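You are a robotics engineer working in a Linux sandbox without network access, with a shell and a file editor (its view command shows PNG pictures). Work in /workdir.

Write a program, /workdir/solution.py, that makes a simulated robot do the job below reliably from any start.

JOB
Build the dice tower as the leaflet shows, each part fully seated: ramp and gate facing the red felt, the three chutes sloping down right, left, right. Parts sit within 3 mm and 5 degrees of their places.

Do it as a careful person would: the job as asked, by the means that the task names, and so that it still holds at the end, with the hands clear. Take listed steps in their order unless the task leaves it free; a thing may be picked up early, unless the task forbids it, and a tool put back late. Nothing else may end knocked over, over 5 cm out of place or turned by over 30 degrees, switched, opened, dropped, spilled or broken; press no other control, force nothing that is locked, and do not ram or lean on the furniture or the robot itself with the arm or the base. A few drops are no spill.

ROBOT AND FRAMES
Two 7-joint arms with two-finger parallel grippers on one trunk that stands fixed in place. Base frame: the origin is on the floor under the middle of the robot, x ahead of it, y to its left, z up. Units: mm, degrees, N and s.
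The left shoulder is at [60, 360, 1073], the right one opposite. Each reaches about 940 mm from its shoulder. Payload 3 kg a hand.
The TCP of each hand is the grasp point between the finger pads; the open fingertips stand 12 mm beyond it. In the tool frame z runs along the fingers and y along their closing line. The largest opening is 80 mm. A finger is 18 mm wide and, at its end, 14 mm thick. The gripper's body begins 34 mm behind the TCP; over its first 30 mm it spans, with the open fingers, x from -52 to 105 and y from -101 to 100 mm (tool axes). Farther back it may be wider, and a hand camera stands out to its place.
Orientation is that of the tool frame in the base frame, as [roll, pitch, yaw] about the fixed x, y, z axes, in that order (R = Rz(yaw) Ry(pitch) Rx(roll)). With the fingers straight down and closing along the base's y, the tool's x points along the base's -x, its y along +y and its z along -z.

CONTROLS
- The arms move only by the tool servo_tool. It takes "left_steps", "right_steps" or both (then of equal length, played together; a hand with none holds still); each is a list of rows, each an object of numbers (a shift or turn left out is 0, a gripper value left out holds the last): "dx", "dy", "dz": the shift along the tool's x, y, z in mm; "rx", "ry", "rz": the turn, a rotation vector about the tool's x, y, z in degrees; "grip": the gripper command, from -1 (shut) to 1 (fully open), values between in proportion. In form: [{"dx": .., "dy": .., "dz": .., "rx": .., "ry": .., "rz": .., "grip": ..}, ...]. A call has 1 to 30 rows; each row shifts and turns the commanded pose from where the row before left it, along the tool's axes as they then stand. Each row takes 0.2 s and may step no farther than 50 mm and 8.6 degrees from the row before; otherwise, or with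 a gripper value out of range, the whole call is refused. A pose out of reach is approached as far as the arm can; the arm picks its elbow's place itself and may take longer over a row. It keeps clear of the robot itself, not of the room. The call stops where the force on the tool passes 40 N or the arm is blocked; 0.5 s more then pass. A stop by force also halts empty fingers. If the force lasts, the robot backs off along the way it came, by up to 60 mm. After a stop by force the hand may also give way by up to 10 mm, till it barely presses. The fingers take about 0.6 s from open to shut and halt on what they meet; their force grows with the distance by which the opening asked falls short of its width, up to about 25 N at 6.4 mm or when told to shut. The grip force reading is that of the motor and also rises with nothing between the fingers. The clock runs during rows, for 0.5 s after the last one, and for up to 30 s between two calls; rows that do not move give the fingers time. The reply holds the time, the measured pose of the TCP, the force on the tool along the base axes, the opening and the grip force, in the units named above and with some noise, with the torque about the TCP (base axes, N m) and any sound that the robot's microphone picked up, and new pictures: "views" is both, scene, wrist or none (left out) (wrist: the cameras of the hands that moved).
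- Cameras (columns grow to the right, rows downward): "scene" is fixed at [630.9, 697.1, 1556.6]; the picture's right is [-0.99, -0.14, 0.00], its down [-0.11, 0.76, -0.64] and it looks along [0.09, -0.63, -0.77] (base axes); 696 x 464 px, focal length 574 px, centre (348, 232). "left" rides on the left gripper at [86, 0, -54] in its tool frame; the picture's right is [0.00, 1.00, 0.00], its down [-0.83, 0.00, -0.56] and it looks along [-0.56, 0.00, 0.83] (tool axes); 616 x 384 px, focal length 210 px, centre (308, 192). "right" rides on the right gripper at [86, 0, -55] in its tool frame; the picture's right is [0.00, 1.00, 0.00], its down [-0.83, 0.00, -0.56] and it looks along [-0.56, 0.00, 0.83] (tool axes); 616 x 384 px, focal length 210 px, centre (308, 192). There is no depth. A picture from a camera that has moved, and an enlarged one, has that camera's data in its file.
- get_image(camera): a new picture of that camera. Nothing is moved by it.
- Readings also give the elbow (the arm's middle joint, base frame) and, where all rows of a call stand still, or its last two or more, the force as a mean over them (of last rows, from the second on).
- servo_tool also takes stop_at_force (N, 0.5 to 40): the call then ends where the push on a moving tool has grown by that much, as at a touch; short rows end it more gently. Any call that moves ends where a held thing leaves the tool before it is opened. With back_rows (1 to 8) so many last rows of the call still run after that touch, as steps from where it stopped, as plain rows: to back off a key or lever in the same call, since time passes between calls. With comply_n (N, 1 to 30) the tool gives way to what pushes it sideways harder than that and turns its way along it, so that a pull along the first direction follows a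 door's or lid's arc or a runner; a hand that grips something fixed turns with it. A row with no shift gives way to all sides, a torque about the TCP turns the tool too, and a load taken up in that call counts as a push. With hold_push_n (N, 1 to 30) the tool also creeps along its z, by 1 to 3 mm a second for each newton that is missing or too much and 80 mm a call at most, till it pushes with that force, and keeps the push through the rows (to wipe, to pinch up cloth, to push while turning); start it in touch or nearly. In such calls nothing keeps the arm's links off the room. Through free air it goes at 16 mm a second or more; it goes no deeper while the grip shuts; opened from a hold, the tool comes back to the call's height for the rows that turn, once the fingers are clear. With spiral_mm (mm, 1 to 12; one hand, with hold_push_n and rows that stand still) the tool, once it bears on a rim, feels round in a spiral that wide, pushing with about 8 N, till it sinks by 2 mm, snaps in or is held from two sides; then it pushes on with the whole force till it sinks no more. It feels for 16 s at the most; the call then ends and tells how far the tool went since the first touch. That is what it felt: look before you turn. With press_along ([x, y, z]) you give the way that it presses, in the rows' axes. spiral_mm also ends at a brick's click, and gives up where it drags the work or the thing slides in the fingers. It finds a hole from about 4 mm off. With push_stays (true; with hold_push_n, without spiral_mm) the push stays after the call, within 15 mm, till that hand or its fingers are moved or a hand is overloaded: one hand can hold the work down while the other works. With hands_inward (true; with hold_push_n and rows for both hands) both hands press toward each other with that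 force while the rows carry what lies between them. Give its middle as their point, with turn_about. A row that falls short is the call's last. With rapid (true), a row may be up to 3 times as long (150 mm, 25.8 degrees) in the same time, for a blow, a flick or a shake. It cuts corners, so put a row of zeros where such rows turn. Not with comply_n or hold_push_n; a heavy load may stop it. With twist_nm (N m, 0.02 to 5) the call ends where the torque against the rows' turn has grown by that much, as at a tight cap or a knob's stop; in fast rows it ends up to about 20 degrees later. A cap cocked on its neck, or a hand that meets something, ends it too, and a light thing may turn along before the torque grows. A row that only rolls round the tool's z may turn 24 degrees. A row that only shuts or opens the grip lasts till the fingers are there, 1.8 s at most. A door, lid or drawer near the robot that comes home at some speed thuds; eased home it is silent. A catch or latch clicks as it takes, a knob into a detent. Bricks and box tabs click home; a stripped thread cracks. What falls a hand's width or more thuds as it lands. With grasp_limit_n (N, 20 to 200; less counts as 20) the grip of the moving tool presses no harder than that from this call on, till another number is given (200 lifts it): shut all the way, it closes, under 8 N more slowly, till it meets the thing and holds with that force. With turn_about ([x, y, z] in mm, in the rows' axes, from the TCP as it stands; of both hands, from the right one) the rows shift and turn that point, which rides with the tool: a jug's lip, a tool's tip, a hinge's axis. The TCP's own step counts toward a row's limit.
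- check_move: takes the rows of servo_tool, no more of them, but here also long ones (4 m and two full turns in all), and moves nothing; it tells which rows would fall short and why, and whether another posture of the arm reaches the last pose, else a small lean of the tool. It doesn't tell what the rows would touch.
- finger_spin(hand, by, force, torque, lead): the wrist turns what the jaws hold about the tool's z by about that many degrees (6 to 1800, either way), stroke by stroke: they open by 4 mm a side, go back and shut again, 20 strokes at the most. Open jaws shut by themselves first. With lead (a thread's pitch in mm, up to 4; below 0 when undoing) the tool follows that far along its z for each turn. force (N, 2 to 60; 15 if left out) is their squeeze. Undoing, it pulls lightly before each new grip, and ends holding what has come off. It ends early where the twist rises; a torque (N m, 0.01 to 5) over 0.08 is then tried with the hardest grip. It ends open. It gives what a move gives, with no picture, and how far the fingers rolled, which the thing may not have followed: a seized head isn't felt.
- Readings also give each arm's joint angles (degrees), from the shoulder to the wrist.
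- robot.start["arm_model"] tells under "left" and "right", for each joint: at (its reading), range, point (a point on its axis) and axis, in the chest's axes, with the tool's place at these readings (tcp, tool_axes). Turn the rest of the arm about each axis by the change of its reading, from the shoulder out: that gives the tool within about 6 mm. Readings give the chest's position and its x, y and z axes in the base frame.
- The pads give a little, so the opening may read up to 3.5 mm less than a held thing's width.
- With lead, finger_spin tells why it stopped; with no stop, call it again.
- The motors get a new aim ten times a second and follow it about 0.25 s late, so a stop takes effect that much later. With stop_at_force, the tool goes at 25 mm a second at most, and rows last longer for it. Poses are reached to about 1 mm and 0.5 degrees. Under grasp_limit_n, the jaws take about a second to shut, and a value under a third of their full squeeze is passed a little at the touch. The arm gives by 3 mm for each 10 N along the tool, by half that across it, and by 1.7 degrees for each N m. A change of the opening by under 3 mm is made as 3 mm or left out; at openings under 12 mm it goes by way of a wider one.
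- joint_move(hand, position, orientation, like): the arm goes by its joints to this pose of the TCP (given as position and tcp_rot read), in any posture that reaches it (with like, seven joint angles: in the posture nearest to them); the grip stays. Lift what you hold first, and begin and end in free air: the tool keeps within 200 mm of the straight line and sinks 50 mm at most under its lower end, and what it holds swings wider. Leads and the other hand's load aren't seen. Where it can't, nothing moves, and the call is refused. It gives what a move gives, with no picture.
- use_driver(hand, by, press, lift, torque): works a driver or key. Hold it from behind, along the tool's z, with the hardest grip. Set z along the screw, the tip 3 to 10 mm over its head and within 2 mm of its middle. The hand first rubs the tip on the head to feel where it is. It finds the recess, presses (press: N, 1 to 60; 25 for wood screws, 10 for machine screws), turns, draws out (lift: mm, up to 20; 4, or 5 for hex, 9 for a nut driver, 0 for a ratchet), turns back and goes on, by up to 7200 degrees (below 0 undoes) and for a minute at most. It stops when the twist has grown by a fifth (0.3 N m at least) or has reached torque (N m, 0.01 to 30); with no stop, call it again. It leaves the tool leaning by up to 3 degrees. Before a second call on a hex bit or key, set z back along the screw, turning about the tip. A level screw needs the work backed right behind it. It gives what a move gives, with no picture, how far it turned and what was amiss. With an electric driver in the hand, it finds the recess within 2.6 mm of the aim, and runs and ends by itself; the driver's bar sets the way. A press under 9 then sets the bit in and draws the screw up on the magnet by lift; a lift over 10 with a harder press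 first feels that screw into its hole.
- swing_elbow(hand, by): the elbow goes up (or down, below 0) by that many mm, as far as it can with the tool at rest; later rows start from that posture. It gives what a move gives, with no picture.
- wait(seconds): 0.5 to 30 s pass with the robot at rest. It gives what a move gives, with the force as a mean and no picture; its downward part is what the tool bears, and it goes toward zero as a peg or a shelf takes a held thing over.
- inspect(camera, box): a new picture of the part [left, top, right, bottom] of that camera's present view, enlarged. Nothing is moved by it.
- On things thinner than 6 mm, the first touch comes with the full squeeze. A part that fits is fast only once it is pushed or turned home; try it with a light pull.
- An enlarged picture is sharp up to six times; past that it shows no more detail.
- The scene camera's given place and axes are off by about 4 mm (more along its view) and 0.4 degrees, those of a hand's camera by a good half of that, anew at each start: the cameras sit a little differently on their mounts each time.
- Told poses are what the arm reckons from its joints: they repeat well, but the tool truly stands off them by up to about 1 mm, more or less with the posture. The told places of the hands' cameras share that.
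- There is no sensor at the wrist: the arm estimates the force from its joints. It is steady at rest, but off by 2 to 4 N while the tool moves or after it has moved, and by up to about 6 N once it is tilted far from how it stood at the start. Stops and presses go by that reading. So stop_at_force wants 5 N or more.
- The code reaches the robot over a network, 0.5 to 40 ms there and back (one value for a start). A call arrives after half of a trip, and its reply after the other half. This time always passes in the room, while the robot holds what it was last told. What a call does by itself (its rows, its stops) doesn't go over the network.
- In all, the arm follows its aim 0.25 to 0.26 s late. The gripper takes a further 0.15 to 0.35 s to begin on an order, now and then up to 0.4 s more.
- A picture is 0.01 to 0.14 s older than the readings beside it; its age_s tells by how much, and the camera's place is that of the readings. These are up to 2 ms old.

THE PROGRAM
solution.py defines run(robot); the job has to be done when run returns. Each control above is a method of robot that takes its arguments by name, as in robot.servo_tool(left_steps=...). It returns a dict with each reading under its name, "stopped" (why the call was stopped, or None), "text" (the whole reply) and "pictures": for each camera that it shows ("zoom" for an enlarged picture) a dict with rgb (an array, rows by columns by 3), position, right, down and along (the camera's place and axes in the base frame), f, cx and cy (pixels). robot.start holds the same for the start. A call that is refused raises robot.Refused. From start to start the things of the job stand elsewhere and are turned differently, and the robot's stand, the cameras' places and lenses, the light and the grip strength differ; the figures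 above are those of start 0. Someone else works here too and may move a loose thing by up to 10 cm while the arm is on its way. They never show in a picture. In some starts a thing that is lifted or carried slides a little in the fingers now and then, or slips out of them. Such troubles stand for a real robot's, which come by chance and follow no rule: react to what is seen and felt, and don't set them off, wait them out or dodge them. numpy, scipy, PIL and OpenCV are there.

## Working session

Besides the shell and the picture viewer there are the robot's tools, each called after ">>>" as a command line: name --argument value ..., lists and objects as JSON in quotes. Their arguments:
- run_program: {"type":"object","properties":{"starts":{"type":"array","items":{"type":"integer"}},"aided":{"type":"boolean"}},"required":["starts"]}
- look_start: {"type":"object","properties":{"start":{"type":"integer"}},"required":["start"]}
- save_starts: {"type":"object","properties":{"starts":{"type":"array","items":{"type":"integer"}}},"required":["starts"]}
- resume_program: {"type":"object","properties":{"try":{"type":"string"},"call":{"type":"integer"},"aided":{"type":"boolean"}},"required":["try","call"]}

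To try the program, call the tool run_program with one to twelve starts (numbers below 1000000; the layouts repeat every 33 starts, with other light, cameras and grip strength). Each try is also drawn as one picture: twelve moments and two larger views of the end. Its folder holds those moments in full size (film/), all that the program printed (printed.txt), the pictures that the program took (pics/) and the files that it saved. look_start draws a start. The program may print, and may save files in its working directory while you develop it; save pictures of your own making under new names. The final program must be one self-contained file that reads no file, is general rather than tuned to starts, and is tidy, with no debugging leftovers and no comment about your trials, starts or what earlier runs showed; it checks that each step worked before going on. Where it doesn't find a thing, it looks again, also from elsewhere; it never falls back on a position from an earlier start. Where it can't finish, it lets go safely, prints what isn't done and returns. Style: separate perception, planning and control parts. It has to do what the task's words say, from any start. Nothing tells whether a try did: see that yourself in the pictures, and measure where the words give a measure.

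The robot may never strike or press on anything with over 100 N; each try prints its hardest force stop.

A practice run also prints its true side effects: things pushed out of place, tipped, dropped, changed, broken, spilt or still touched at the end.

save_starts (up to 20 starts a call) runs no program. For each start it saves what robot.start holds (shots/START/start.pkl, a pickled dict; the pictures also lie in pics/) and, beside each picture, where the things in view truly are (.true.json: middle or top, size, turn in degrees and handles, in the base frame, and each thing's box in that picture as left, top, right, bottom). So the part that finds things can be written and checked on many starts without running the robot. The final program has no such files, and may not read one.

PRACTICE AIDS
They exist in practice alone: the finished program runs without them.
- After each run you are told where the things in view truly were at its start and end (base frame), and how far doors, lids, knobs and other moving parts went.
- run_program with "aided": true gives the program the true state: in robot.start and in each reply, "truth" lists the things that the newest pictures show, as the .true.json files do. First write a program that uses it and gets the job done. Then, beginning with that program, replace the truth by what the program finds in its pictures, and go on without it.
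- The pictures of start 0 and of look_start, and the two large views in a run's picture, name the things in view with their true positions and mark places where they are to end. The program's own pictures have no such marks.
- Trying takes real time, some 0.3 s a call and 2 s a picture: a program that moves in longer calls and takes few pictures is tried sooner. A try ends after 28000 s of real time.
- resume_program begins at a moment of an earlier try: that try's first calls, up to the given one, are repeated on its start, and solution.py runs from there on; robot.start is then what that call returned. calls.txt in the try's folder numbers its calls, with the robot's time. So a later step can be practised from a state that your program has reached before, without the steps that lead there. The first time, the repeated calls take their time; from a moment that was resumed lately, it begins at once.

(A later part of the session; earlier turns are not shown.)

>>> run_program --starts '[157,158,159,160,161,162,164,165,166,167,168,169]'

```text
start 157: the program ran to its end; ended at 768 s after 458 calls; force stops 0; side effects: none; picture: runs/033_start157/film.png
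truly, at the start (base frame, mm): dice tower base middle [762.0, 80.0, 760.0], turned -90.0 degrees; dice ramp middle [594.0, 262.0, 763.0], turned 75.0 degrees; gatehouse middle [835.0, -182.0, 777.0], turned 70.0 degrees; dice chute middle [752.0, 201.0, 761.0], turned 80.0 degrees; tower storey middle [772.0, 290.0, 767.0], turned 6.0 degrees; dice chute middle [733.0, -120.0, 761.0], turned -177.0 degrees; tower storey middle [887.0, 318.0, 767.0], turned -36.0 degrees; dice chute middle [607.0, -56.0, 761.0], turned -24.0 degrees; tower crown middle [765.0, -35.0, 762.0], turned -85.0 degrees; dice fence middle [577.0, 66.0, 748.0], turned -126.0 degrees; dice tower work board middle [765.0, 80.0, 744.0], turned -90.0 degrees
truly, at the end (base frame, mm): dice tower base middle [762.0, 80.0, 760.0], turned -90.0 degrees; dice ramp middle [810.0, 80.0, 770.0], turned -90.0 degrees; gatehouse middle [810.0, 80.0, 782.0], turned -90.0 degrees; dice chute middle [810.0, 80.0, 865.0], turned 90.0 degrees; tower storey middle [810.0, 80.0, 841.0], turned 90.0 degrees; dice chute middle [810.0, 80.0, 913.0], turned -90.0 degrees; tower storey middle [810.0, 80.0, 889.0], turned 0.0 degrees; dice chute middle [810.0, 80.0, 817.0], turned -90.0 degrees; tower crown middle [810.0, 80.0, 932.0], turned -90.0 degrees; dice fence middle [577.0, 66.0, 747.0], turned -126.0 degrees
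Looking again: the chute has been moved
Looking again: no fence in sight and in reach
Looking again: no fence in sight and in reach
Looking again: no fence in sight and in reach
Looking again: no fence in sight and in reach
Looking again: no fence in sight and in reach
Not done: fence

start 158: the program ran to its end; ended at 399 s after 260 calls; force stops 0; side effects: none; picture: runs/033_start158/film.png
truly, at the start (base frame, mm): dice tower base middle [712.0, 130.0, 760.0], turned -90.0 degrees; dice ramp middle [645.0, 318.0, 765.0], turned -27.0 degrees; gatehouse middle [816.0, -123.0, 777.0], turned -107.0 degrees; dice chute middle [743.0, 358.0, 761.0], turned 142.0 degrees; tower storey middle [843.0, 361.0, 767.0], turned -65.0 degrees; dice chute middle [708.0, -72.0, 761.0], turned -83.0 degrees; tower storey middle [560.0, 129.0, 767.0], turned -57.0 degrees; dice chute middle [628.0, 9.0, 761.0], turned -77.0 degrees; tower crown middle [715.0, 15.0, 762.0], turned -85.0 degrees; dice fence middle [542.0, 275.0, 761.0], turned -177.0 degrees; dice tower work board middle [715.0, 130.0, 744.0], turned -90.0 degrees
truly, at the end (base frame, mm): dice tower base middle [711.0, 130.0, 760.0], turned -90.0 degrees; dice ramp middle [758.0, 131.0, 770.0], turned -90.0 degrees; gatehouse middle [759.0, 130.0, 782.0], turned -90.0 degrees; dice chute middle [758.0, 130.0, 817.0], turned -90.0 degrees; tower storey middle [758.0, 130.0, 841.0], turned 180.0 degrees; dice chute middle [758.0, 130.0, 913.0], turned -91.0 degrees; tower storey middle [758.0, 130.0, 889.0], turned 179.0 degrees; dice chute middle [758.0, 130.0, 865.0], turned 90.0 degrees; tower crown middle [758.0, 130.0, 932.0], turned -1.0 degrees; dice fence middle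 [638.0, 131.0, 768.0], turned 90.0 degrees

start 159: the program ran to its end; ended at 694 s after 433 calls; force stops 0; side effects: none; picture: runs/033_start159/film.png
truly, at the start (base frame, mm): dice tower base middle [709.0, 91.0, 760.0], turned -93.0 degrees; dice ramp middle [546.0, 257.0, 762.0], turned -24.0 degrees; gatehouse middle [825.0, -142.0, 777.0], turned -156.0 degrees; dice chute middle [700.0, 186.0, 761.0], turned -58.0 degrees; tower storey middle [581.0, 157.0, 767.0], turned -169.0 degrees; dice chute middle [723.0, -142.0, 761.0], turned 17.0 degrees; tower storey middle [874.0, 303.0, 767.0], turned -123.0 degrees; dice chute middle [618.0, -52.0, 761.0], turned 4.0 degrees; tower crown middle [707.0, -24.0, 762.0], turned -88.0 degrees; dice fence middle [608.0, 363.0, 763.0], turned 137.0 degrees; dice tower work board middle [712.0, 90.0, 744.0], turned -93.0 degrees
truly, at the end (base frame, mm): dice tower base middle [709.0, 90.0, 760.0], turned -92.0 degrees; dice ramp middle [756.0, 88.0, 770.0], turned -92.0 degrees; gatehouse middle [756.0, 88.0, 782.0], turned -92.0 degrees; dice chute middle [756.0, 87.0, 913.0], turned -92.0 degrees; tower storey middle [756.0, 88.0, 841.0], turned -92.0 degrees; dice chute middle [756.0, 87.0, 865.0], turned 88.0 degrees; tower storey middle [756.0, 87.0, 889.0], turned -2.0 degrees; dice chute middle [756.0, 88.0, 817.0], turned -92.0 degrees; tower crown middle [756.0, 87.0, 932.0], turned 177.0 degrees; dice fence middle [635.0, 92.0, 768.0], turned 88.0 degrees
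Looking again: a part slipped out of the fingers
Looking again: a part slipped out of the fingers
Looking again: a part slipped out of the fingers

start 160: the program ran to its end; ended at 478 s after 303 calls; force stops 0; side effects: none; picture: runs/033_start160/film.png
truly, at the start (base frame, mm): dice tower base middle [697.0, 78.0, 760.0], turned -89.0 degrees; dice ramp middle [581.0, 230.0, 765.0], turned 56.0 degrees; gatehouse middle [759.0, -126.0, 777.0], turned -78.0 degrees; dice chute middle [697.0, 188.0, 761.0], turned -94.0 degrees; tower storey middle [795.0, 191.0, 767.0], turned -82.0 degrees; dice chute middle [665.0, -167.0, 761.0], turned 128.0 degrees; tower storey middle [710.0, 299.0, 767.0], turned 170.0 degrees; dice chute middle [588.0, -30.0, 761.0], turned -166.0 degrees; tower crown middle [702.0, -36.0, 762.0], turned -84.0 degrees; dice fence middle [576.0, 304.0, 763.0], turned -39.0 degrees; dice tower work board middle [700.0, 78.0, 744.0], turned -89.0 degrees
truly, at the end (base frame, mm): dice tower base middle [697.0, 77.0, 760.0], turned -88.0 degrees; dice ramp middle [745.0, 78.0, 770.0], turned -88.0 degrees; gatehouse middle [744.0, 79.0, 782.0], turned -88.0 degrees; dice chute middle [744.0, 79.0, 913.0], turned -89.0 degrees; tower storey middle [744.0, 78.0, 841.0], turned -89.0 degrees; dice chute middle [744.0, 78.0, 865.0], turned 91.0 degrees; tower storey middle [745.0, 79.0, 889.0], turned -89.0 degrees; dice chute middle [744.0, 79.0, 817.0], turned -89.0 degrees; tower crown middle [745.0, 78.0, 932.0], turned -89.0 degrees; dice fence middle [624.0, 75.0, 768.0], turned -88.0 degrees
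Looking again: the ramp has been moved

start 161: the program ran to its end; ended at 416 s after 269 calls; force stops 0; side effects: none; picture: runs/033_start161/film.png
truly, at the start (base frame, mm): dice tower base middle [675.0, 73.0, 760.0], turned -87.0 degrees; dice ramp middle [594.0, 237.0, 765.0], turned -79.0 degrees; gatehouse middle [669.0, -120.0, 777.0], turned 100.0 degrees; dice chute middle [680.0, 230.0, 761.0], turned -52.0 degrees; tower storey middle [814.0, 190.0, 767.0], turned -83.0 degrees; dice chute middle [778.0, -146.0, 761.0], turned -96.0 degrees; tower storey middle [675.0, 364.0, 765.0], turned -4.0 degrees; dice chute middle [567.0, -77.0, 761.0], turned -76.0 degrees; tower crown middle [697.0, -212.0, 759.0], turned -101.0 degrees; dice fence middle [858.0, 322.0, 763.0], turned -131.0 degrees; dice tower work board middle [715.0, 81.0, 744.0], turned -90.0 degrees
truly, at the end (base frame, mm): dice tower base middle [675.0, 73.0, 760.0], turned -87.0 degrees; dice ramp middle [723.0, 75.0, 770.0], turned -87.0 degrees; gatehouse middle [723.0, 75.0, 782.0], turned -87.0 degrees; dice chute middle [722.0, 74.0, 865.0], turned 93.0 degrees; tower storey middle [723.0, 75.0, 841.0], turned -177.0 degrees; dice chute middle [722.0, 74.0, 913.0], turned -88.0 degrees; tower storey middle [722.0, 74.0, 889.0], turned -177.0 degrees; dice chute middle [723.0, 75.0, 817.0], turned -87.0 degrees; tower crown middle [722.0, 74.0, 932.0], turned 3.0 degrees; dice fence middle [603.0, 70.0, 768.0], turned -87.0 degrees

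start 162: the program ran to its end; ended at 450 s after 282 calls; force stops 0; side effects: none; picture: runs/033_start162/film.png
truly, at the start (base frame, mm): dice tower base middle [716.0, 141.0, 760.0], turned -89.0 degrees; dice ramp middle [572.0, 207.0, 765.0], turned 161.0 degrees; gatehouse middle [818.0, 28.0, 777.0], turned -95.0 degrees; dice chute middle [716.0, 251.0, 761.0], turned -94.0 degrees; tower storey middle [678.0, 336.0, 767.0], turned 161.0 degrees; dice chute middle [783.0, -69.0, 761.0], turned 61.0 degrees; tower storey middle [548.0, 336.0, 766.0], turned -84.0 degrees; dice chute middle [599.0, -53.0, 761.0], turned 76.0 degrees; tower crown middle [700.0, -219.0, 753.0], turned 58.0 degrees; dice fence middle [565.0, 89.0, 763.0], turned -64.0 degrees; dice tower work board middle [718.0, 141.0, 744.0], turned -89.0 degrees
truly, at the end (base frame, mm): dice tower base middle [716.0, 142.0, 760.0], turned -90.0 degrees; dice ramp middle [764.0, 142.0, 770.0], turned -90.0 degrees; gatehouse middle [763.0, 142.0, 782.0], turned -90.0 degrees; dice chute middle [763.0, 141.0, 865.0], turned 90.0 degrees; tower storey middle [763.0, 141.0, 841.0], turned 90.0 degrees; dice chute middle [762.0, 141.0, 913.0], turned -89.0 degrees; tower storey middle [763.0, 141.0, 889.0], turned 0.0 degrees; dice chute middle [763.0, 141.0, 817.0], turned -90.0 degrees; tower crown middle [763.0, 142.0, 932.0], turned -179.0 degrees; dice fence middle [643.0, 141.0, 768.0], turned 90.0 degrees

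start 164: the program ran to its end; ended at 574 s after 348 calls; force stops 0; side effects: none; picture: runs/033_start164/film.png
truly, at the start (base frame, mm): dice tower base middle [731.0, 72.0, 760.0], turned -88.0 degrees; dice ramp middle [663.0, 156.0, 765.0], turned 135.0 degrees; gatehouse middle [776.0, -233.0, 773.0], turned 65.0 degrees; dice chute middle [761.0, 182.0, 761.0], turned -93.0 degrees; tower storey middle [859.0, 185.0, 767.0], turned -81.0 degrees; dice chute middle [772.0, -138.0, 761.0], turned -84.0 degrees; tower storey middle [719.0, 336.0, 767.0], turned 25.0 degrees; dice chute middle [678.0, -25.0, 761.0], turned 43.0 degrees; tower crown middle [769.0, -43.0, 762.0], turned -83.0 degrees; dice fence middle [644.0, 303.0, 763.0], turned -38.0 degrees; dice tower work board middle [765.0, 72.0, 744.0], turned -88.0 degrees
truly, at the end (base frame, mm): dice tower base middle [731.0, 72.0, 760.0], turned -88.0 degrees; dice ramp middle [778.0, 74.0, 770.0], turned -88.0 degrees; gatehouse middle [779.0, 74.0, 782.0], turned -88.0 degrees; dice chute middle [778.0, 74.0, 865.0], turned 92.0 degrees; tower storey middle [778.0, 74.0, 841.0], turned -88.0 degrees; dice chute middle [778.0, 74.0, 913.0], turned -88.0 degrees; tower storey middle [778.0, 74.0, 889.0], turned -88.0 degrees; dice chute middle [779.0, 74.0, 817.0], turned -88.0 degrees; tower crown middle [778.0, 73.0, 932.0], turned -178.0 degrees; dice fence middle [658.0, 69.0, 768.0], turned -88.0 degrees
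Looking again: a part slipped out of the fingers

start 165: the program ran to its end; ended at 542 s after 344 calls; force stops 0; side effects: none; picture: runs/033_start165/film.png
truly, at the start (base frame, mm): dice tower base middle [746.0, 129.0, 760.0], turned -91.0 degrees; dice ramp middle [678.0, 234.0, 765.0], turned -105.0 degrees; gatehouse middle [759.0, -72.0, 777.0], turned -2.0 degrees; dice chute middle [752.0, 239.0, 761.0], turned -96.0 degrees; tower storey middle [850.0, 236.0, 767.0], turned -84.0 degrees; dice chute middle [713.0, -173.0, 757.0], turned -11.0 degrees; tower storey middle [617.0, 143.0, 767.0], turned -83.0 degrees; dice chute middle [622.0, -63.0, 761.0], turned 48.0 degrees; tower crown middle [806.0, -155.0, 761.0], turned -113.0 degrees; dice fence middle [699.0, 385.0, 763.0], turned -11.0 degrees; dice tower work board middle [749.0, 129.0, 744.0], turned -91.0 degrees
truly, at the end (base frame, mm): dice tower base middle [747.0, 129.0, 760.0], turned -92.0 degrees; dice ramp middle [794.0, 127.0, 770.0], turned -92.0 degrees; gatehouse middle [794.0, 128.0, 782.0], turned -92.0 degrees; dice chute middle [794.0, 128.0, 817.0], turned -92.0 degrees; tower storey middle [794.0, 128.0, 889.0], turned -92.0 degrees; dice chute middle [794.0, 128.0, 913.0], turned -92.0 degrees; tower storey middle [794.0, 128.0, 841.0], turned 88.0 degrees; dice chute middle [794.0, 128.0, 865.0], turned 88.0 degrees; tower crown middle [794.0, 127.0, 932.0], turned 88.0 degrees; dice fence middle [674.0, 131.0, 768.0], turned -92.0 degrees
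Looking again: a part slipped out of the fingers

start 166: the program ran to its end; ended at 534 s after 328 calls; force stops 0; side effects: none; picture: runs/033_start166/film.png
truly, at the start (base frame, mm): dice tower base middle [829.0, 159.0, 760.0], turned -92.0 degrees; dice ramp middle [711.0, 367.0, 765.0], turned 159.0 degrees; gatehouse middle [767.0, -45.0, 777.0], turned 106.0 degrees; dice chute middle [812.0, 265.0, 761.0], turned 94.0 degrees; tower storey middle [693.0, 153.0, 767.0], turned -43.0 degrees; dice chute middle [869.0, -58.0, 761.0], turned 121.0 degrees; tower storey middle [797.0, 452.0, 764.0], turned -21.0 degrees; dice chute middle [681.0, 46.0, 761.0], turned -55.0 degrees; tower crown middle [777.0, 63.0, 762.0], turned -9.0 degrees; dice fence middle [670.0, 245.0, 763.0], turned -176.0 degrees
truly, at the end (base frame, mm): dice tower base middle [829.0, 159.0, 760.0], turned -92.0 degrees; dice ramp middle [877.0, 158.0, 770.0], turned -92.0 degrees; gatehouse middle [877.0, 158.0, 782.0], turned -92.0 degrees; dice chute middle [876.0, 157.0, 865.0], turned 88.0 degrees; tower storey middle [876.0, 157.0, 889.0], turned 88.0 degrees; dice chute middle [875.0, 158.0, 913.0], turned -92.0 degrees; tower storey middle [876.0, 157.0, 841.0], turned -92.0 degrees; dice chute middle [876.0, 158.0, 817.0], turned -92.0 degrees; tower crown middle [875.0, 158.0, 932.0], turned -2.0 degrees; dice fence middle [757.0, 162.0, 768.0], turned 88.0 degrees

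start 167: the program ran to its end; ended at 490 s after 301 calls; force stops 0; side effects: none; picture: runs/033_start167/film.png
truly, at the start (base frame, mm): dice tower base middle [729.0, 79.0, 760.0], turned -85.0 degrees; dice ramp middle [586.0, 144.0, 765.0], turned -168.0 degrees; gatehouse middle [781.0, -230.0, 773.0], turned 42.0 degrees; dice chute middle [665.0, 181.0, 761.0], turned 18.0 degrees; tower storey middle [819.0, 198.0, 767.0], turned -78.0 degrees; dice chute middle [826.0, -126.0, 761.0], turned -153.0 degrees; tower storey middle [762.0, 288.0, 767.0], turned -90.0 degrees; dice chute middle [608.0, -92.0, 761.0], turned 166.0 degrees; tower crown middle [735.0, -43.0, 762.0], turned 87.0 degrees; dice fence middle [839.0, 303.0, 763.0], turned -96.0 degrees; dice tower work board middle [732.0, 79.0, 744.0], turned -85.0 degrees
truly, at the end (base frame, mm): dice tower base middle [730.0, 78.0, 760.0], turned -85.0 degrees; dice ramp middle [777.0, 82.0, 770.0], turned -84.0 degrees; gatehouse middle [777.0, 83.0, 782.0], turned -84.0 degrees; dice chute middle [777.0, 83.0, 817.0], turned -84.0 degrees; tower storey middle [777.0, 82.0, 841.0], turned 6.0 degrees; dice chute middle [777.0, 83.0, 913.0], turned -84.0 degrees; tower storey middle [776.0, 83.0, 889.0], turned -174.0 degrees; dice chute middle [776.0, 83.0, 865.0], turned 96.0 degrees; tower crown middle [777.0, 83.0, 932.0], turned 6.0 degrees; dice fence middle [657.0, 71.0, 768.0], turned 95.0 degrees

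start 168: the program ran to its end; ended at 743 s after 440 calls; force stops 0; side effects: none; picture: runs/033_start168/film.png
truly, at the start (base frame, mm): dice tower base middle [715.0, 72.0, 760.0], turned -89.0 degrees; dice ramp middle [574.0, 225.0, 765.0], turned -117.0 degrees; gatehouse middle [818.0, -41.0, 777.0], turned -95.0 degrees; dice chute middle [686.0, 244.0, 761.0], turned -162.0 degrees; tower storey middle [813.0, 184.0, 767.0], turned -82.0 degrees; dice chute middle [728.0, -172.0, 761.0], turned 8.0 degrees; tower storey middle [841.0, 281.0, 767.0], turned -115.0 degrees; dice chute middle [565.0, -11.0, 761.0], turned -144.0 degrees; tower crown middle [716.0, -75.0, 762.0], turned 112.0 degrees; dice fence middle [684.0, 304.0, 763.0], turned 179.0 degrees; dice tower work board middle [717.0, 72.0, 744.0], turned -89.0 degrees
truly, at the end (base frame, mm): dice tower base middle [715.0, 72.0, 760.0], turned -89.0 degrees; dice ramp middle [763.0, 73.0, 770.0], turned -89.0 degrees; gatehouse middle [762.0, 73.0, 782.0], turned -89.0 degrees; dice chute middle [762.0, 73.0, 817.0], turned -89.0 degrees; tower storey middle [762.0, 73.0, 841.0], turned -179.0 degrees; dice chute middle [763.0, 73.0, 913.0], turned -89.0 degrees; tower storey middle [762.0, 73.0, 889.0], turned -179.0 degrees; dice chute middle [762.0, 73.0, 865.0], turned 91.0 degrees; tower crown middle [763.0, 73.0, 932.0], turned 91.0 degrees; dice fence middle [643.0, 71.0, 768.0], turned -89.0 degrees
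Looking again: the gatehouse has been moved
Looking again: a part slipped out of the fingers
Looking again: a part slipped out of the fingers
Looking again: a part slipped out of the fingers

start 169: the program ran to its end; ended at 411 s after 265 calls; force stops 0; side effects: none; picture: runs/033_start169/film.png
truly, at the start (base frame, mm): dice tower base middle [717.0, 56.0, 760.0], turned -91.0 degrees; dice ramp middle [632.0, 190.0, 765.0], turned -74.0 degrees; gatehouse middle [798.0, -166.0, 777.0], turned -72.0 degrees; dice chute middle [712.0, 232.0, 761.0], turned 172.0 degrees; tower storey middle [846.0, 275.0, 767.0], turned -8.0 degrees; dice chute middle [667.0, -126.0, 761.0], turned 73.0 degrees; tower storey middle [685.0, 322.0, 767.0], turned 113.0 degrees; dice chute middle [583.0, -38.0, 761.0], turned 15.0 degrees; tower crown middle [694.0, -48.0, 762.0], turned 93.0 degrees; dice fence middle [573.0, 79.0, 763.0], turned 133.0 degrees; dice tower work board middle [719.0, 56.0, 744.0], turned -91.0 degrees
truly, at the end (base frame, mm): dice tower base middle [716.0, 56.0, 760.0], turned -91.0 degrees; dice ramp middle [764.0, 56.0, 770.0], turned -91.0 degrees; gatehouse middle [764.0, 56.0, 782.0], turned -91.0 degrees; dice chute middle [763.0, 55.0, 865.0], turned 89.0 degrees; tower storey middle [763.0, 55.0, 841.0], turned -1.0 degrees; dice chute middle [763.0, 56.0, 913.0], turned -91.0 degrees; tower storey middle [763.0, 56.0, 889.0], turned -1.0 degrees; dice chute middle [763.0, 55.0, 817.0], turned -91.0 degrees; tower crown middle [763.0, 56.0, 932.0], turned 89.0 degrees; dice fence middle [644.0, 57.0, 768.0], turned 89.0 degrees
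```

```bash
cd /workdir; cp solution.py tmp/clean_033.py; rm -rf src_033; cp -r src src_033; ls runs/033_start157 runs/033_start157/pics | head -40; ls runs/033_start157/pics | wc -l; cat runs/033_start157/printed.txt
```

```text
runs/033_start157:
calls.txt
film
film.png
pics
printed.txt
solution.py

runs/033_start157/pics:
000_left.json
000_left.png
000_right.json
000_right.png
000_scene.json
000_scene.png
001_left.json
001_left.png
002_right.json
002_right.png
003_scene.json
003_scene.png
011_left.json
011_left.png
012_zoom.json
012_zoom.png
016_left.json
016_left.png
017_zoom.json
017_zoom.png
020_left.json
020_left.png
021_zoom.json
021_zoom.png
025_left.json
025_left.png
026_zoom.json
026_zoom.png
034_right.json
034_right.png
035_zoom.json
266
Looking again: the chute has been moved
Looking again: no fence in sight and in reach
Looking again: no fence in sight and in reach
Looking again: no fence in sight and in reach
Looking again: no fence in sight and in reach
Looking again: no fence in sight and in reach
Not done: fence
```

View /workdir/runs/033_start157/film.png

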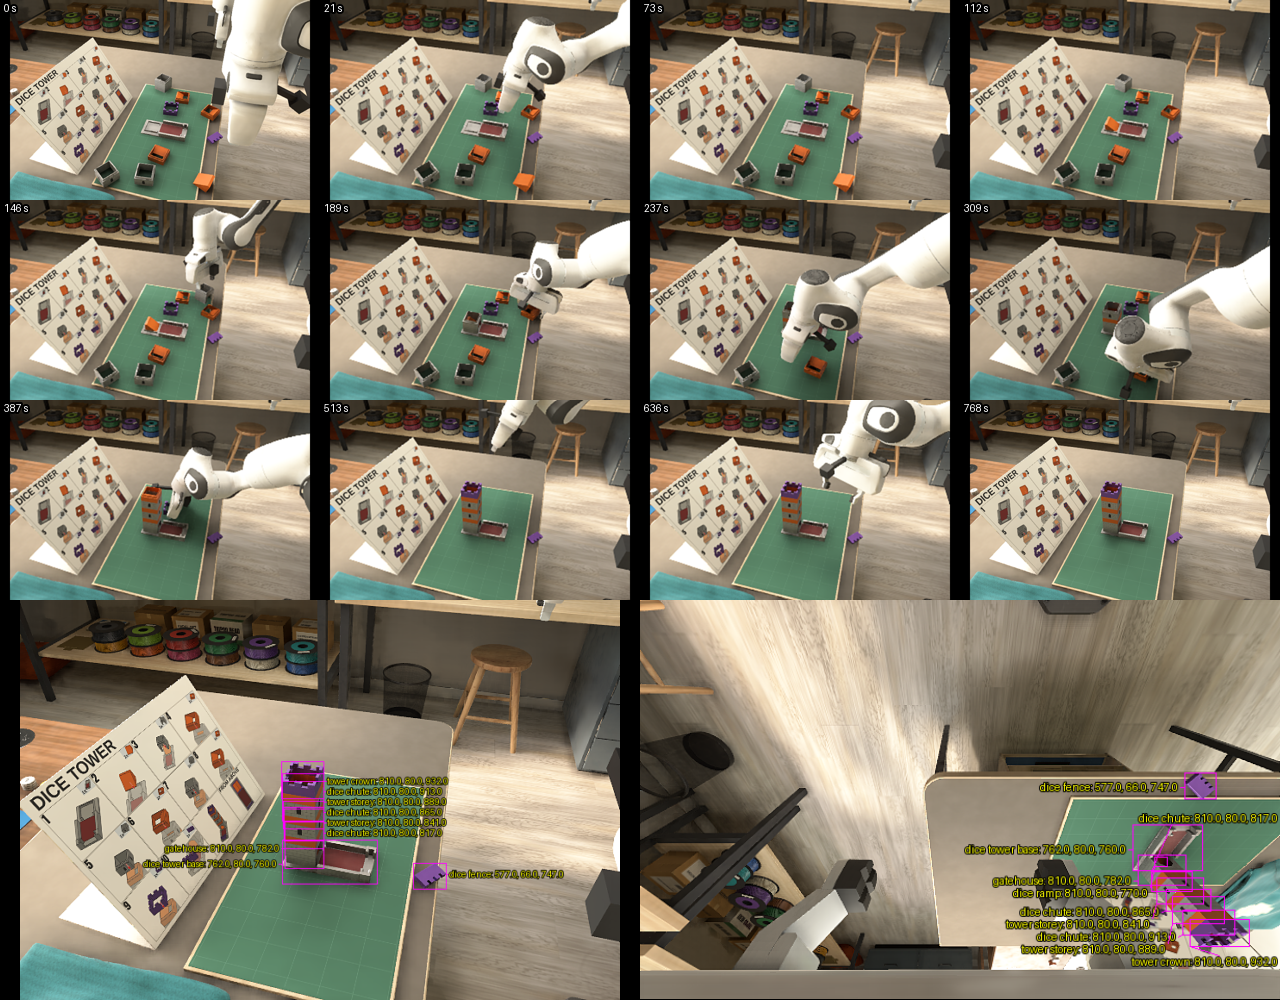

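```bash
cd /workdir; cat src/d_find.py
```

```text
from c_see import *
#--


# ======================================================================================
# Perception: telling look-alike poses apart
# ======================================================================================

def cover_score(body, pictures, others):
    """How well the pixels that the body covers agree with those of its colour round it."""
    both = either = 0.0
    for picture in pictures:
        pixels = picture.project(apply(body.pose, body.shape.corners))
        low, high = np.maximum(pixels.min(0) - 3, 3), np.minimum(pixels.max(0) + 3, picture.size - 4)
        if (high - low).min() < 8:
            continue
        pixels = np.stack(np.meshgrid(*np.linspace(low, high, 28).T), -1)
        suits = sample(picture.colour(body.shape.colour) * (1 - picture.colour("table")), pixels).ravel()
        rays = picture.rays(pixels).reshape(-1, 3)
        depth = body.cast(picture.origin, rays)[0]
        seen = picture.sees(picture.origin + rays * np.minimum(depth, 1000)[:, None], others)
        both += (suits * np.isfinite(depth))[seen].sum()
        either += np.maximum(suits, np.isfinite(depth))[seen].sum()
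    return both / max(either, 1.0)


def is_missing(body, pictures, others):
    """Whether the pictures plainly show something else where the body should be."""
    points, suits = apply(body.pose, body.shape.core), []
    for picture in pictures:
        colours = np.max([picture.colour(name) for name in set(body.shape.paint)], 0)
        suits += list(sample(colours, picture.project(points)[None])[0, picture.sees(points, besides(others, body))])
    if len(suits) > 80 and np.mean(suits) < 0.65: log("  missing?", body.shape.name, len(suits), np.mean(suits))  # DEV
    return len(suits) > 80 and np.mean(suits) < 0.45


def count_standing(world, pictures):
    """How many of the built parts are still there. Those under one that plainly shows are, seen or not."""
    coming = [Body(step.shape, world.place(step)) for step in LEAFLET_STEPS[len(world.built):][:1]]
    stack = [body for body in world.built if body.shape is not FENCE]
    shown = [number for number, body in enumerate(stack) if match_score([body], pictures, world.tower)[0] > 0.5]
    for number in range(max(shown, default=0), len(world.built)):
        if is_missing(world.built[number], pictures, world.tower + coming):
            return number
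    return len(world.built)


def look_alikes(shape):
    """The turns that leave a part's outline much the same but not the part; first of all, no turn."""
    if shape in (FENCE, CROWN):
        return [np.eye(4), shift(z=shape.size[2]) @ turn("x", 180)]
    return [turn("z", yaw) for yaw in range(0, 360, 90 if shape.folds == 1 else 360)]


def likenesses(body, pictures, others):
    """From 0 to 1, how well the pictures bear out each look-alike of the body."""
    others = besides(others, body)
    ways = [Body(body.shape, body.pose @ way) for way in look_alikes(body.shape)]
    shares, counts = np.transpose([match_score([way], pictures, others) for way in ways])
    edges = 0.35 + (shares - 0.35) * counts / max(counts.mean(), 1)
    covers = [cover_score(way, pictures, others) for way in ways]
    if body.shape.colour == "grey":  # the table that shows through an opening is grey as well
        covers = max(covers)
    return (edges + covers) / 2


def take_likeliest(body, pictures, others):
    """Turns the body to the look-alike that all looks so far bear out best. Returns its likeness in these pictures."""
    scores = likenesses(body, pictures, others)
    support = body.support + scores
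    best = support.argmax()
    log("  ways", body.shape.name, scores - scores.max(), (support - support.max()) * 10) if len(scores) > 1 and len(pictures) == 1 else None  # DEV
    body.pose, body.support = body.pose @ look_alikes(body.shape)[best], np.roll(support, -best)
    return scores[best]


def is_plain(body):
    """Whether the looks so far leave no doubt which way round the body lies."""
    return np.all(body.support[0] - body.support[1:] > 0.015)


# ======================================================================================
# Perception: finding the board, the base and the leaflet
# ======================================================================================

def layer(xs, ys, z):
    return np.stack(np.meshgrid(xs, ys, [z], indexing="ij"), -1)[:, :, 0]


def level_grid(middle, half, cell, z):
    return layer(*[m + np.arange(-h, h + cell / 2, cell) for m, h in zip(middle[:2], np.broadcast_to(half, 2))], z)


def balance_on_room(picture):
    """First guess at a camera's colour cast: the room is nearly grey."""
    red, blue = picture.chroma()
    plain = np.abs(red + blue) < 0.25
    if plain.any():
        picture.camera.cast = np.array([np.median(red[plain]), np.median(blue[plain])]) - ROOM_CHROMA


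def balance_on_board(pictures, world):
    """Takes the cameras' colour casts from the mat, and the table's colour from round it."""
    grid = level_grid(world.board.middle, 340, 6, world.board.top)
    beyond = world.beyond(grid)
    for camera in {picture.camera for picture in pictures}:
        mat, table = [], []
        for picture in (picture for picture in pictures if picture.camera is camera):
            pixels = picture.project(grid)
            chroma, seen = sample(np.dstack(picture.chroma()), pixels), picture.contains(pixels)
            mat.append(chroma[seen & (beyond < -10) & (sample(picture.colour("green"), pixels) > 0.3)])
            table.append(chroma[seen & (np.abs(beyond - 32) < 18) & (sample(picture.colour("grey"), pixels) > 0.3)])
        if min(sum(map(len, mat)), sum(map(len, table))) > 100:
            camera.cast = np.median(np.vstack(mat), 0) - MAT_CHROMA
            camera.table = np.median(np.vstack(table), 0)


def find_patch(pictures, colour, size, middle, half, heights, cell):
    """Pose of the level rectangle of that size which best explains that colour in the pictures, or None."""
    offsets = level_grid((0, 0), cell * (np.hypot(*size) // (2 * cell) + 1), cell, 0)[..., :2]
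    stamps = {yaw: np.clip((size / 2 - np.abs(offsets @ turn("z", yaw)[:2, :2])).min(-1) / cell + 0.5, 0, 1)
              for yaw in range(0, 180, 4)}
    best_score, best = 0.0, None
    for z in heights:
        grid = level_grid(middle, half, cell, z)
        votes = np.zeros(grid.shape[:2], np.float32)
        for picture in pictures:
            pixels, depth = picture.project(grid), np.maximum(apply(inverse(picture.pose), grid)[..., 2], 50)
            area = max(picture.origin[2] - z, 0) * picture.focal ** 2 / depth ** 3
            votes += (sample(picture.colour(colour), pixels) - 0.35) * area * picture.contains(pixels)
        for yaw, stamp in stamps.items():
            scores = cv2.filter2D(votes, -1, stamp, borderType=cv2.BORDER_CONSTANT)
            if scores.max() > best_score:
                best_score, best = scores.max(), shift(*grid.reshape(-1, 3)[scores.argmax()]) @ turn("z", yaw)
    return best


def find_board_roughly(pictures):
    where = find_patch(pictures, "green", BOARD.size[:2], (750, 0), (450, 700), range(600, 900, 15), 12)
    return None if where is None else Body(BOARD, where)


def find_board(pictures, world):
    """Sharpens what is known of the board's place."""
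    board = world.board
    where = find_patch(pictures, "green", BOARD.size[:2], board.middle, 350, board.top + np.arange(-25, 26, 5), 6)
    board.pose = board.pose if where is None else where
    fit([board], pictures, world.tower, doubt(10, (0.1, 0.1, 4)), (8, 4, 2, 1))
    board.pose = levelled(board.pose)


def find_felt(pictures, board):
    return find_patch(pictures, "red", FELT.size[:2], board.middle, 280, [board.top + FLOOR], 4)


def find_base(pictures, world):
    """The likeliest pose of the base, near where it was last seen or else by its felt, and how well it shows."""
    def tried(where):
        built = [Body(step.shape, where @ step.place) for step in LEAFLET_STEPS[:len(world.built)]]
        tower = [Body(BASE, where)] + built
        return fit(tower, pictures, (), doubt((8, 8, 4), (0.3, 0.3, 8)), (6, 3, 1.5, 0.8)), tower[0].pose

    found = [tried(levelled(world.base.pose))] if world.base else []
    felt = find_felt(pictures, world.board)
    if felt is not None:
        found += [tried(felt @ turn("z", yaw) @ shift(0, -FELT.middle[1], -FLOOR)) for yaw in (0, 180)]
    log(" base", np.array([f[0] for f in found]))
    return max(found, key=lambda pair: pair[0], default=(0.0, None))


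def find_base_again(pictures, world):
    """Moves the base and what stands on it to where the pictures show them. Returns whether they do."""
    score, where = find_base(pictures, world)
    if score > 0.35:
        move_together(world.tower[::-1], where)
    return score > 0.35


def find_leaflet(pictures, board):
    """The leaflet: the leaning plane behind the board on which the pictures agree."""
    spans = (130, 430), (-360, 360), (10, 300)
    xs, ys, zs = (centre + np.arange(*span, 4) for centre, span in zip(board.middle, spans))
    total, squares, views = np.zeros((3, len(xs), len(ys), len(zs)), np.float32)
    for picture in pictures:
        tone, free = picture.tone.mean(2), ndimage.minimum_filter(picture.unblocked(), 11)
        detail = np.tanh((cv2.GaussianBlur(tone, (0, 0), 1.2) - cv2.GaussianBlur(tone, (0, 0), 5)) / 0.06)
        for level, z in enumerate(zs):
            pixels = picture.project(layer(xs, ys, z))
            seen = picture.contains(pixels) * sample(free, pixels)
            value = sample(detail, pixels) * seen
            total[..., level] += value
            squares[..., level] += value ** 2
            views[..., level] += seen
    agreeing = (total ** 2 - squares) / np.maximum(views * (views - 1), 6)
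    best = np.unravel_index(np.argsort(-agreeing, axis=None)[:6000], agreeing.shape)
    points = np.c_[xs[best[0]], ys[best[1]], zs[best[2]]]
    planes = []
    for yaw, lean in itertools.product(np.arange(-30, 31, 1.5), range(14, 41, 2)):
        frame = shift(*board.middle) @ turn("z", yaw) @ turn("y", lean)
        votes = np.bincount((apply(inverse(frame), points)[:, 0] / 3).astype(int).clip(0))
        votes = np.convolve(votes, [1, 2, 1], "same") * (np.arange(len(votes)) > 30)
        planes.append((votes.max(), frame @ shift(3 * votes.argmax() + 1.5)))
    frame = max(planes, key=lambda plane: plane[0])[1]
    local = apply(inverse(frame), points)
    right, left = np.percentile(local[np.abs(local[:, 0]) < 4, 1], (3, 97))
    foot = (board.top - frame[2, 3]) / frame[2, 2] - 10
    return Body(Blocks([box((-4, 4), (right - 55, left + 55), (z, z + 8)) for z in foot + np.arange(0, 340, 8)]), frame)


# ======================================================================================
# Perception: finding the parts
# ======================================================================================

class Evidence:
    """How surely the cells of a space hold each part colour, or an edge: it must show so from all sides."""

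    CELL, KINDS = 3.0, ("orange", "purple", "grey", "edge")

    def __init__(self, pictures, world, middle, half, top):
        self.relief, self.level = Relief(world.board, world.tower), world.board.top
        self.relief.heights = cv2.erode(self.relief.heights, np.ones((7, 7)))  # so a rough guess drops into the tray
        self.low = np.r_[middle[:2] - half, self.level - 15]
        xs, ys, zs = (np.arange(low, high, self.CELL) for low, high in zip(self.low, np.r_[middle[:2] + half, top]))
        shares = np.zeros((len(self.KINDS), len(xs), len(ys), len(zs)), np.float32)
        views = np.zeros(shares.shape[1:], np.float32)
        inner = np.s_[1:-1]  # the outermost cells stay empty: they stand for all that lies beyond
        for picture in pictures:
            felt = picture.outline([Body(FELT, world.base.pose)])
            felt &= ~picture.outline([Body(TRAY_WALLS, world.base.pose)] + world.built)
            votes, telling = self._votes(picture, felt), self._telling(picture, world, felt)
            for level in range(len(zs))[inner]:
                pixels = picture.project(layer(xs[inner], ys[inner], zs[level]))
                weights = sample(telling, pixels) * picture.contains(pixels)
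                shares[:, inner, inner, level] += np.moveaxis(sample(votes, pixels), 2, 0) * weights
                views[inner, inner, level] += weights
        shares /= np.maximum(views, 3)
        self.cells = dict(zip(self.KINDS, shares.clip(0, 1, out=shares)))

    @staticmethod
    def _telling(picture, world, felt):
        """1 for the pixels that show neither the hand nor the tower."""
        telling = picture.unblocked()
        for body in world.tower:
            colours = np.max([picture.colour(name) for name in set(body.shape.paint)], 0)
            telling *= 1 - (picture.outline([body]) & ~felt) * colours
        return telling

    def _votes(self, picture, felt):
        empty = np.max([picture.colour("green"), picture.colour("table"), felt * picture.colour("red")], 0)
        votes = [1.3 * picture.colour(name) * (1 - empty) - 0.3 - 2.5 * empty for name in self.KINDS[:3]]
        contrast = sum(cv2.Sobel(picture.tone, -1, *way) ** 2 for way in ((1, 0), (0, 1))).sum(2)
        edge = cv2.dilate(contrast / (contrast + 0.2) * picture.colour("grey"), np.ones((3, 3)))
        return np.dstack(votes + [1.6 * edge - 0.6])

    def at(self, kind, points):
        cells = self.cells[kind]
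        index = ((points - self.low) / self.CELL + 0.5).astype(int).clip(0, np.array(cells.shape) - 1)
        return cells[index[..., 0], index[..., 1], index[..., 2]]

    def spots(self, shape):
        """Where, seen from above, something like the shape stands."""
        depth = ndimage.gaussian_filter(self.cells[shape.colour].sum(2).clip(0, 8) * self.CELL, 16 / self.CELL)
        if shape.colour != "grey":
            return self.low[:2] + self.CELL * np.argwhere((depth == ndimage.maximum_filter(depth, 11)) & (depth > 2))
        edges = ndimage.gaussian_filter(self.cells["edge"][:, :, 10:].max(2), 16 / self.CELL)
        likely = ((depth > 2) | (edges > 0.3))[::2, ::2]
        places, suits = self.low[:2] + 2 * self.CELL * np.argwhere(likely), np.zeros(likely.shape)
        rotations = [turn("z", yaw)[:3, :3] for yaw in range(0, 90, 15)]
        suits[likely] = np.concatenate([np.max([self.weigh(shape, rotation, some)[0] for rotation in rotations], 0)
                                        for some in np.array_split(places, len(places) // 200 + 1)])
        return self.low[:2] + 2 * self.CELL * np.argwhere((suits == ndimage.maximum_filter(suits, 9)) & (suits > 0.2))

    def weigh(self, shape, rotations, places):
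        """Sets the shape down with its middle over each place. Returns how well it suits, and its middles."""
        def placed(points):
            return (points - shape.middle) @ np.swapaxes(rotations, -1, -2) + middles[..., None, :]

        middles = np.concatenate([places, np.zeros_like(places[..., :1])], -1)
        middles[..., 2] = -self.relief.headroom(placed(shape.feet))
        core, halo = placed(shape.core), placed(shape.halo)
        suits = self.at(shape.colour, core).mean(-1) - self.at(shape.colour, halo).mean(-1)
        if shape.colour == "grey":
            edges = placed(shape.edges[::len(shape.edges) // 150])
            upper = edges[..., 2] > middles[..., 2:]
            rims = (self.at("edge", edges) * upper).sum(-1) / upper.sum(-1) - self.at("edge", halo).mean(-1)
            suits = 0.6 * (suits + rims)
        return suits, middles

    def climb(self, shape, spot, rest):
        """A few poses near that spot and that way up which suit the evidence, each with its merit."""
        random = np.random.default_rng(0)
        rotations = np.array([(turn("z", yaw) @ rest)[:3, :3] for yaw in range(0, 360, 30)])
        places, level = np.tile(spot, (len(rotations), 1)), self.level + apply(rest, shape.middle)[2]
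        for step, spread in enumerate(np.geomspace(9, 1, 14)):
            scatter = random.normal(0, spread, (len(places), 20, 5)) * (np.arange(20) > 0)[:, None]
            scatter[..., 2:4] *= random.random((len(places), 20, 1)) < 0.4
            turns = Rotation.from_rotvec(scatter[..., 2:].reshape(-1, 3), degrees=True).as_matrix()
            tried = turns.reshape(-1, 20, 3, 3) @ rotations[:, None]
            suits, middles = self.weigh(shape, tried, places[:, None] + scatter[..., :2])
            merit = suits - 0.2 * np.tanh((middles[..., 2] - level).clip(0) / 8)
            rows = np.argsort(-merit.max(1))[:max(14 - 2 * step, 5)]
            best = rows, merit.argmax(1)[rows]
            rotations, middles, merit = tried[best], middles[best], merit[best]
            places = middles[:, :2]
        return [(value, pose(rotation, middle - rotation @ shape.middle))
                for value, rotation, middle in zip(merit, rotations, middles)]

    def guesses(self, shape, spot, effort):
        """The likeliest poses of the shape near that spot, at rest or leaning; an upright one is given the lead."""
        rests = shape.rests() + [turn(axis, lean) for axis in "xy" for lean in (-45, 45)]
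        found = [(merit + 0.1 * (rest[2, 2] > 0.9), where) for rest in rests
                 for merit, where in self.climb(shape, spot, rest)]
        found.sort(key=lambda guess: -guess[0])
        by_the_base = self.relief.headroom(np.array([[*spot, self.level + 1]]), (25, 0.0)) < 0  # it shows less there
        least, poses = max(0.25 if by_the_base or effort or shape.colour != "grey" else 0.35, found[0][0] - 0.22), []
        for merit, where in found:
            if merit > least and not any(same_outside(shape, where, other) for other in poses):
                poses.append(where)
        return poses[:6]


def same_outside(shape, first, second):
    """Whether the shape fills about the same space at both poses, the same way up."""
    corners = apply(inverse(first) @ second, shape.corners)
    return first[:3, 2] @ second[:3, 2] > 0.95 and shape.hull.outside(corners).max() < 6


def overlap(first, second):
    return (first.shape.hull.outside(apply(inverse(first.pose) @ second.pose, second.shape.core)) < 0).mean()


CANDS = []  # DEV
def find_loose_parts(wanted, pictures, world, effort, hints=()):
    """Bodies for as many of the wanted shapes as the pictures show.

    effort: from 0 up, how much wider and keener than usual the search is. hints: bodies worth trying.
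    """
    board, margin = world.board, 120 + 40 * effort
    spaces = [(board.middle, np.abs(board.pose[:2, :3]) @ BOARD_SIZE / 2 + margin, board.top + 90)]
    spaces += [(body.middle, 85, world.height + 70) for body in world.built[1:2]]
    guesses = []
    for space in spaces:
        evidence = Evidence(pictures, world, *space)
        guesses += [Body(shape, where) for shape in dict.fromkeys(wanted)
                    for spot in evidence.spots(shape) for where in evidence.guesses(shape, spot, effort)]
    candidates = []
    for body in guesses + list(hints):
        fit([body], pictures, world.tower, doubt(5, 8), (3.5, 1.5))
        candidates.append((take_likeliest(body, pictures, world.tower) + 0.02 * body.pose[2, 2], body))
    found, missing = [], list(wanted)
    CANDS[:] = candidates  # DEV
    for score, body in sorted(candidates, key=lambda candidate: -candidate[0]):
        if score > 0.42 and body.shape in missing and all(overlap(other, body) < 0.15 for other in found):
            missing.remove(body.shape)
            found.append(body)
    for body in found:
        body.support = 0.0
        fit([body], pictures, world.tower + found, doubt(4, 8), (4.5, 3, 1.5, 0.8))
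        take_likeliest(body, pictures, world.tower + found)
        log(" found", body.shape.name, body, body.support)
    return found


def find_in_hand(body, picture, others):
    """Fits a held part to the picture: it may have slid or swung between the pads. Returns whether it shows."""
    tool, believed = picture.tool, body.pose
    pads, down = tool @ shift(z=PAD_MIDDLE), tool[:3, 3] - drawn_out(tool, 1)[:3, 3]
    prior = doubt((5, 1.5, 5), (0.6, 9, 0.6), tool[:3, :3])
    poses, scores = [], []
    for swing, slide in [(0, 0)] + list(itertools.product((0, -14, 14, -28, 28, -45, 45), (0, 7, 14, 21))):
        body.pose = pads @ turn("y", swing) @ inverse(pads) @ shift(*slide * down) @ believed
        fit([body], [picture], others, prior, (4, 2, 1, 0.4) if poses else (3, 1, 0.4))
        poses.append(body.pose)
        scores.append((*match_score([body], [picture], others, 0.5), cover_score(body, [picture], others)))
        if scores[0][0] > 0.6 and np.all(np.less(gap(poses[0], believed), 2.5)):
            break
    shares, counts, covers = np.transpose(scores)
    unmoved = np.arange(len(poses)) == 0
    best = np.argmax(1.5 * (shares - 0.3) * counts / max(counts.mean(), 1) + covers + 0.1 * unmoved)
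    body.pose = poses[best] if shares[best] > 0.42 else believed
    log("  in hand", shares[best], covers[best], len(poses), twist_between(inverse(tool) @ believed, inverse(tool) @ poses[best]) * [1, 1, 1, 57.3, 57.3, 57.3])
    return shares[best] > 0.42


def find_tower_again(world, picture):
    """Fits the base and what stands on it, as one, to a close picture. Returns whether they show."""
    tower, believed = world.tower, levelled(world.tower[0].pose)
    move_together(tower, believed)
    fit(tower, [picture], world.loose, doubt((3, 3, 1), (0.2, 0.2, 2)), (3.5, 1.2, 0.5, 0.4))
    shows = match_score(tower, [picture], world.loose, 0.7)[0] > 0.36
    log("  tower", match_score(tower, [picture], world.loose, 0.7)[0], twist_between(believed, tower[0].pose) * [1, 1, 1, 57.3, 57.3, 57.3])
    if not shows:
        move_together(tower, believed)
    return shows
```

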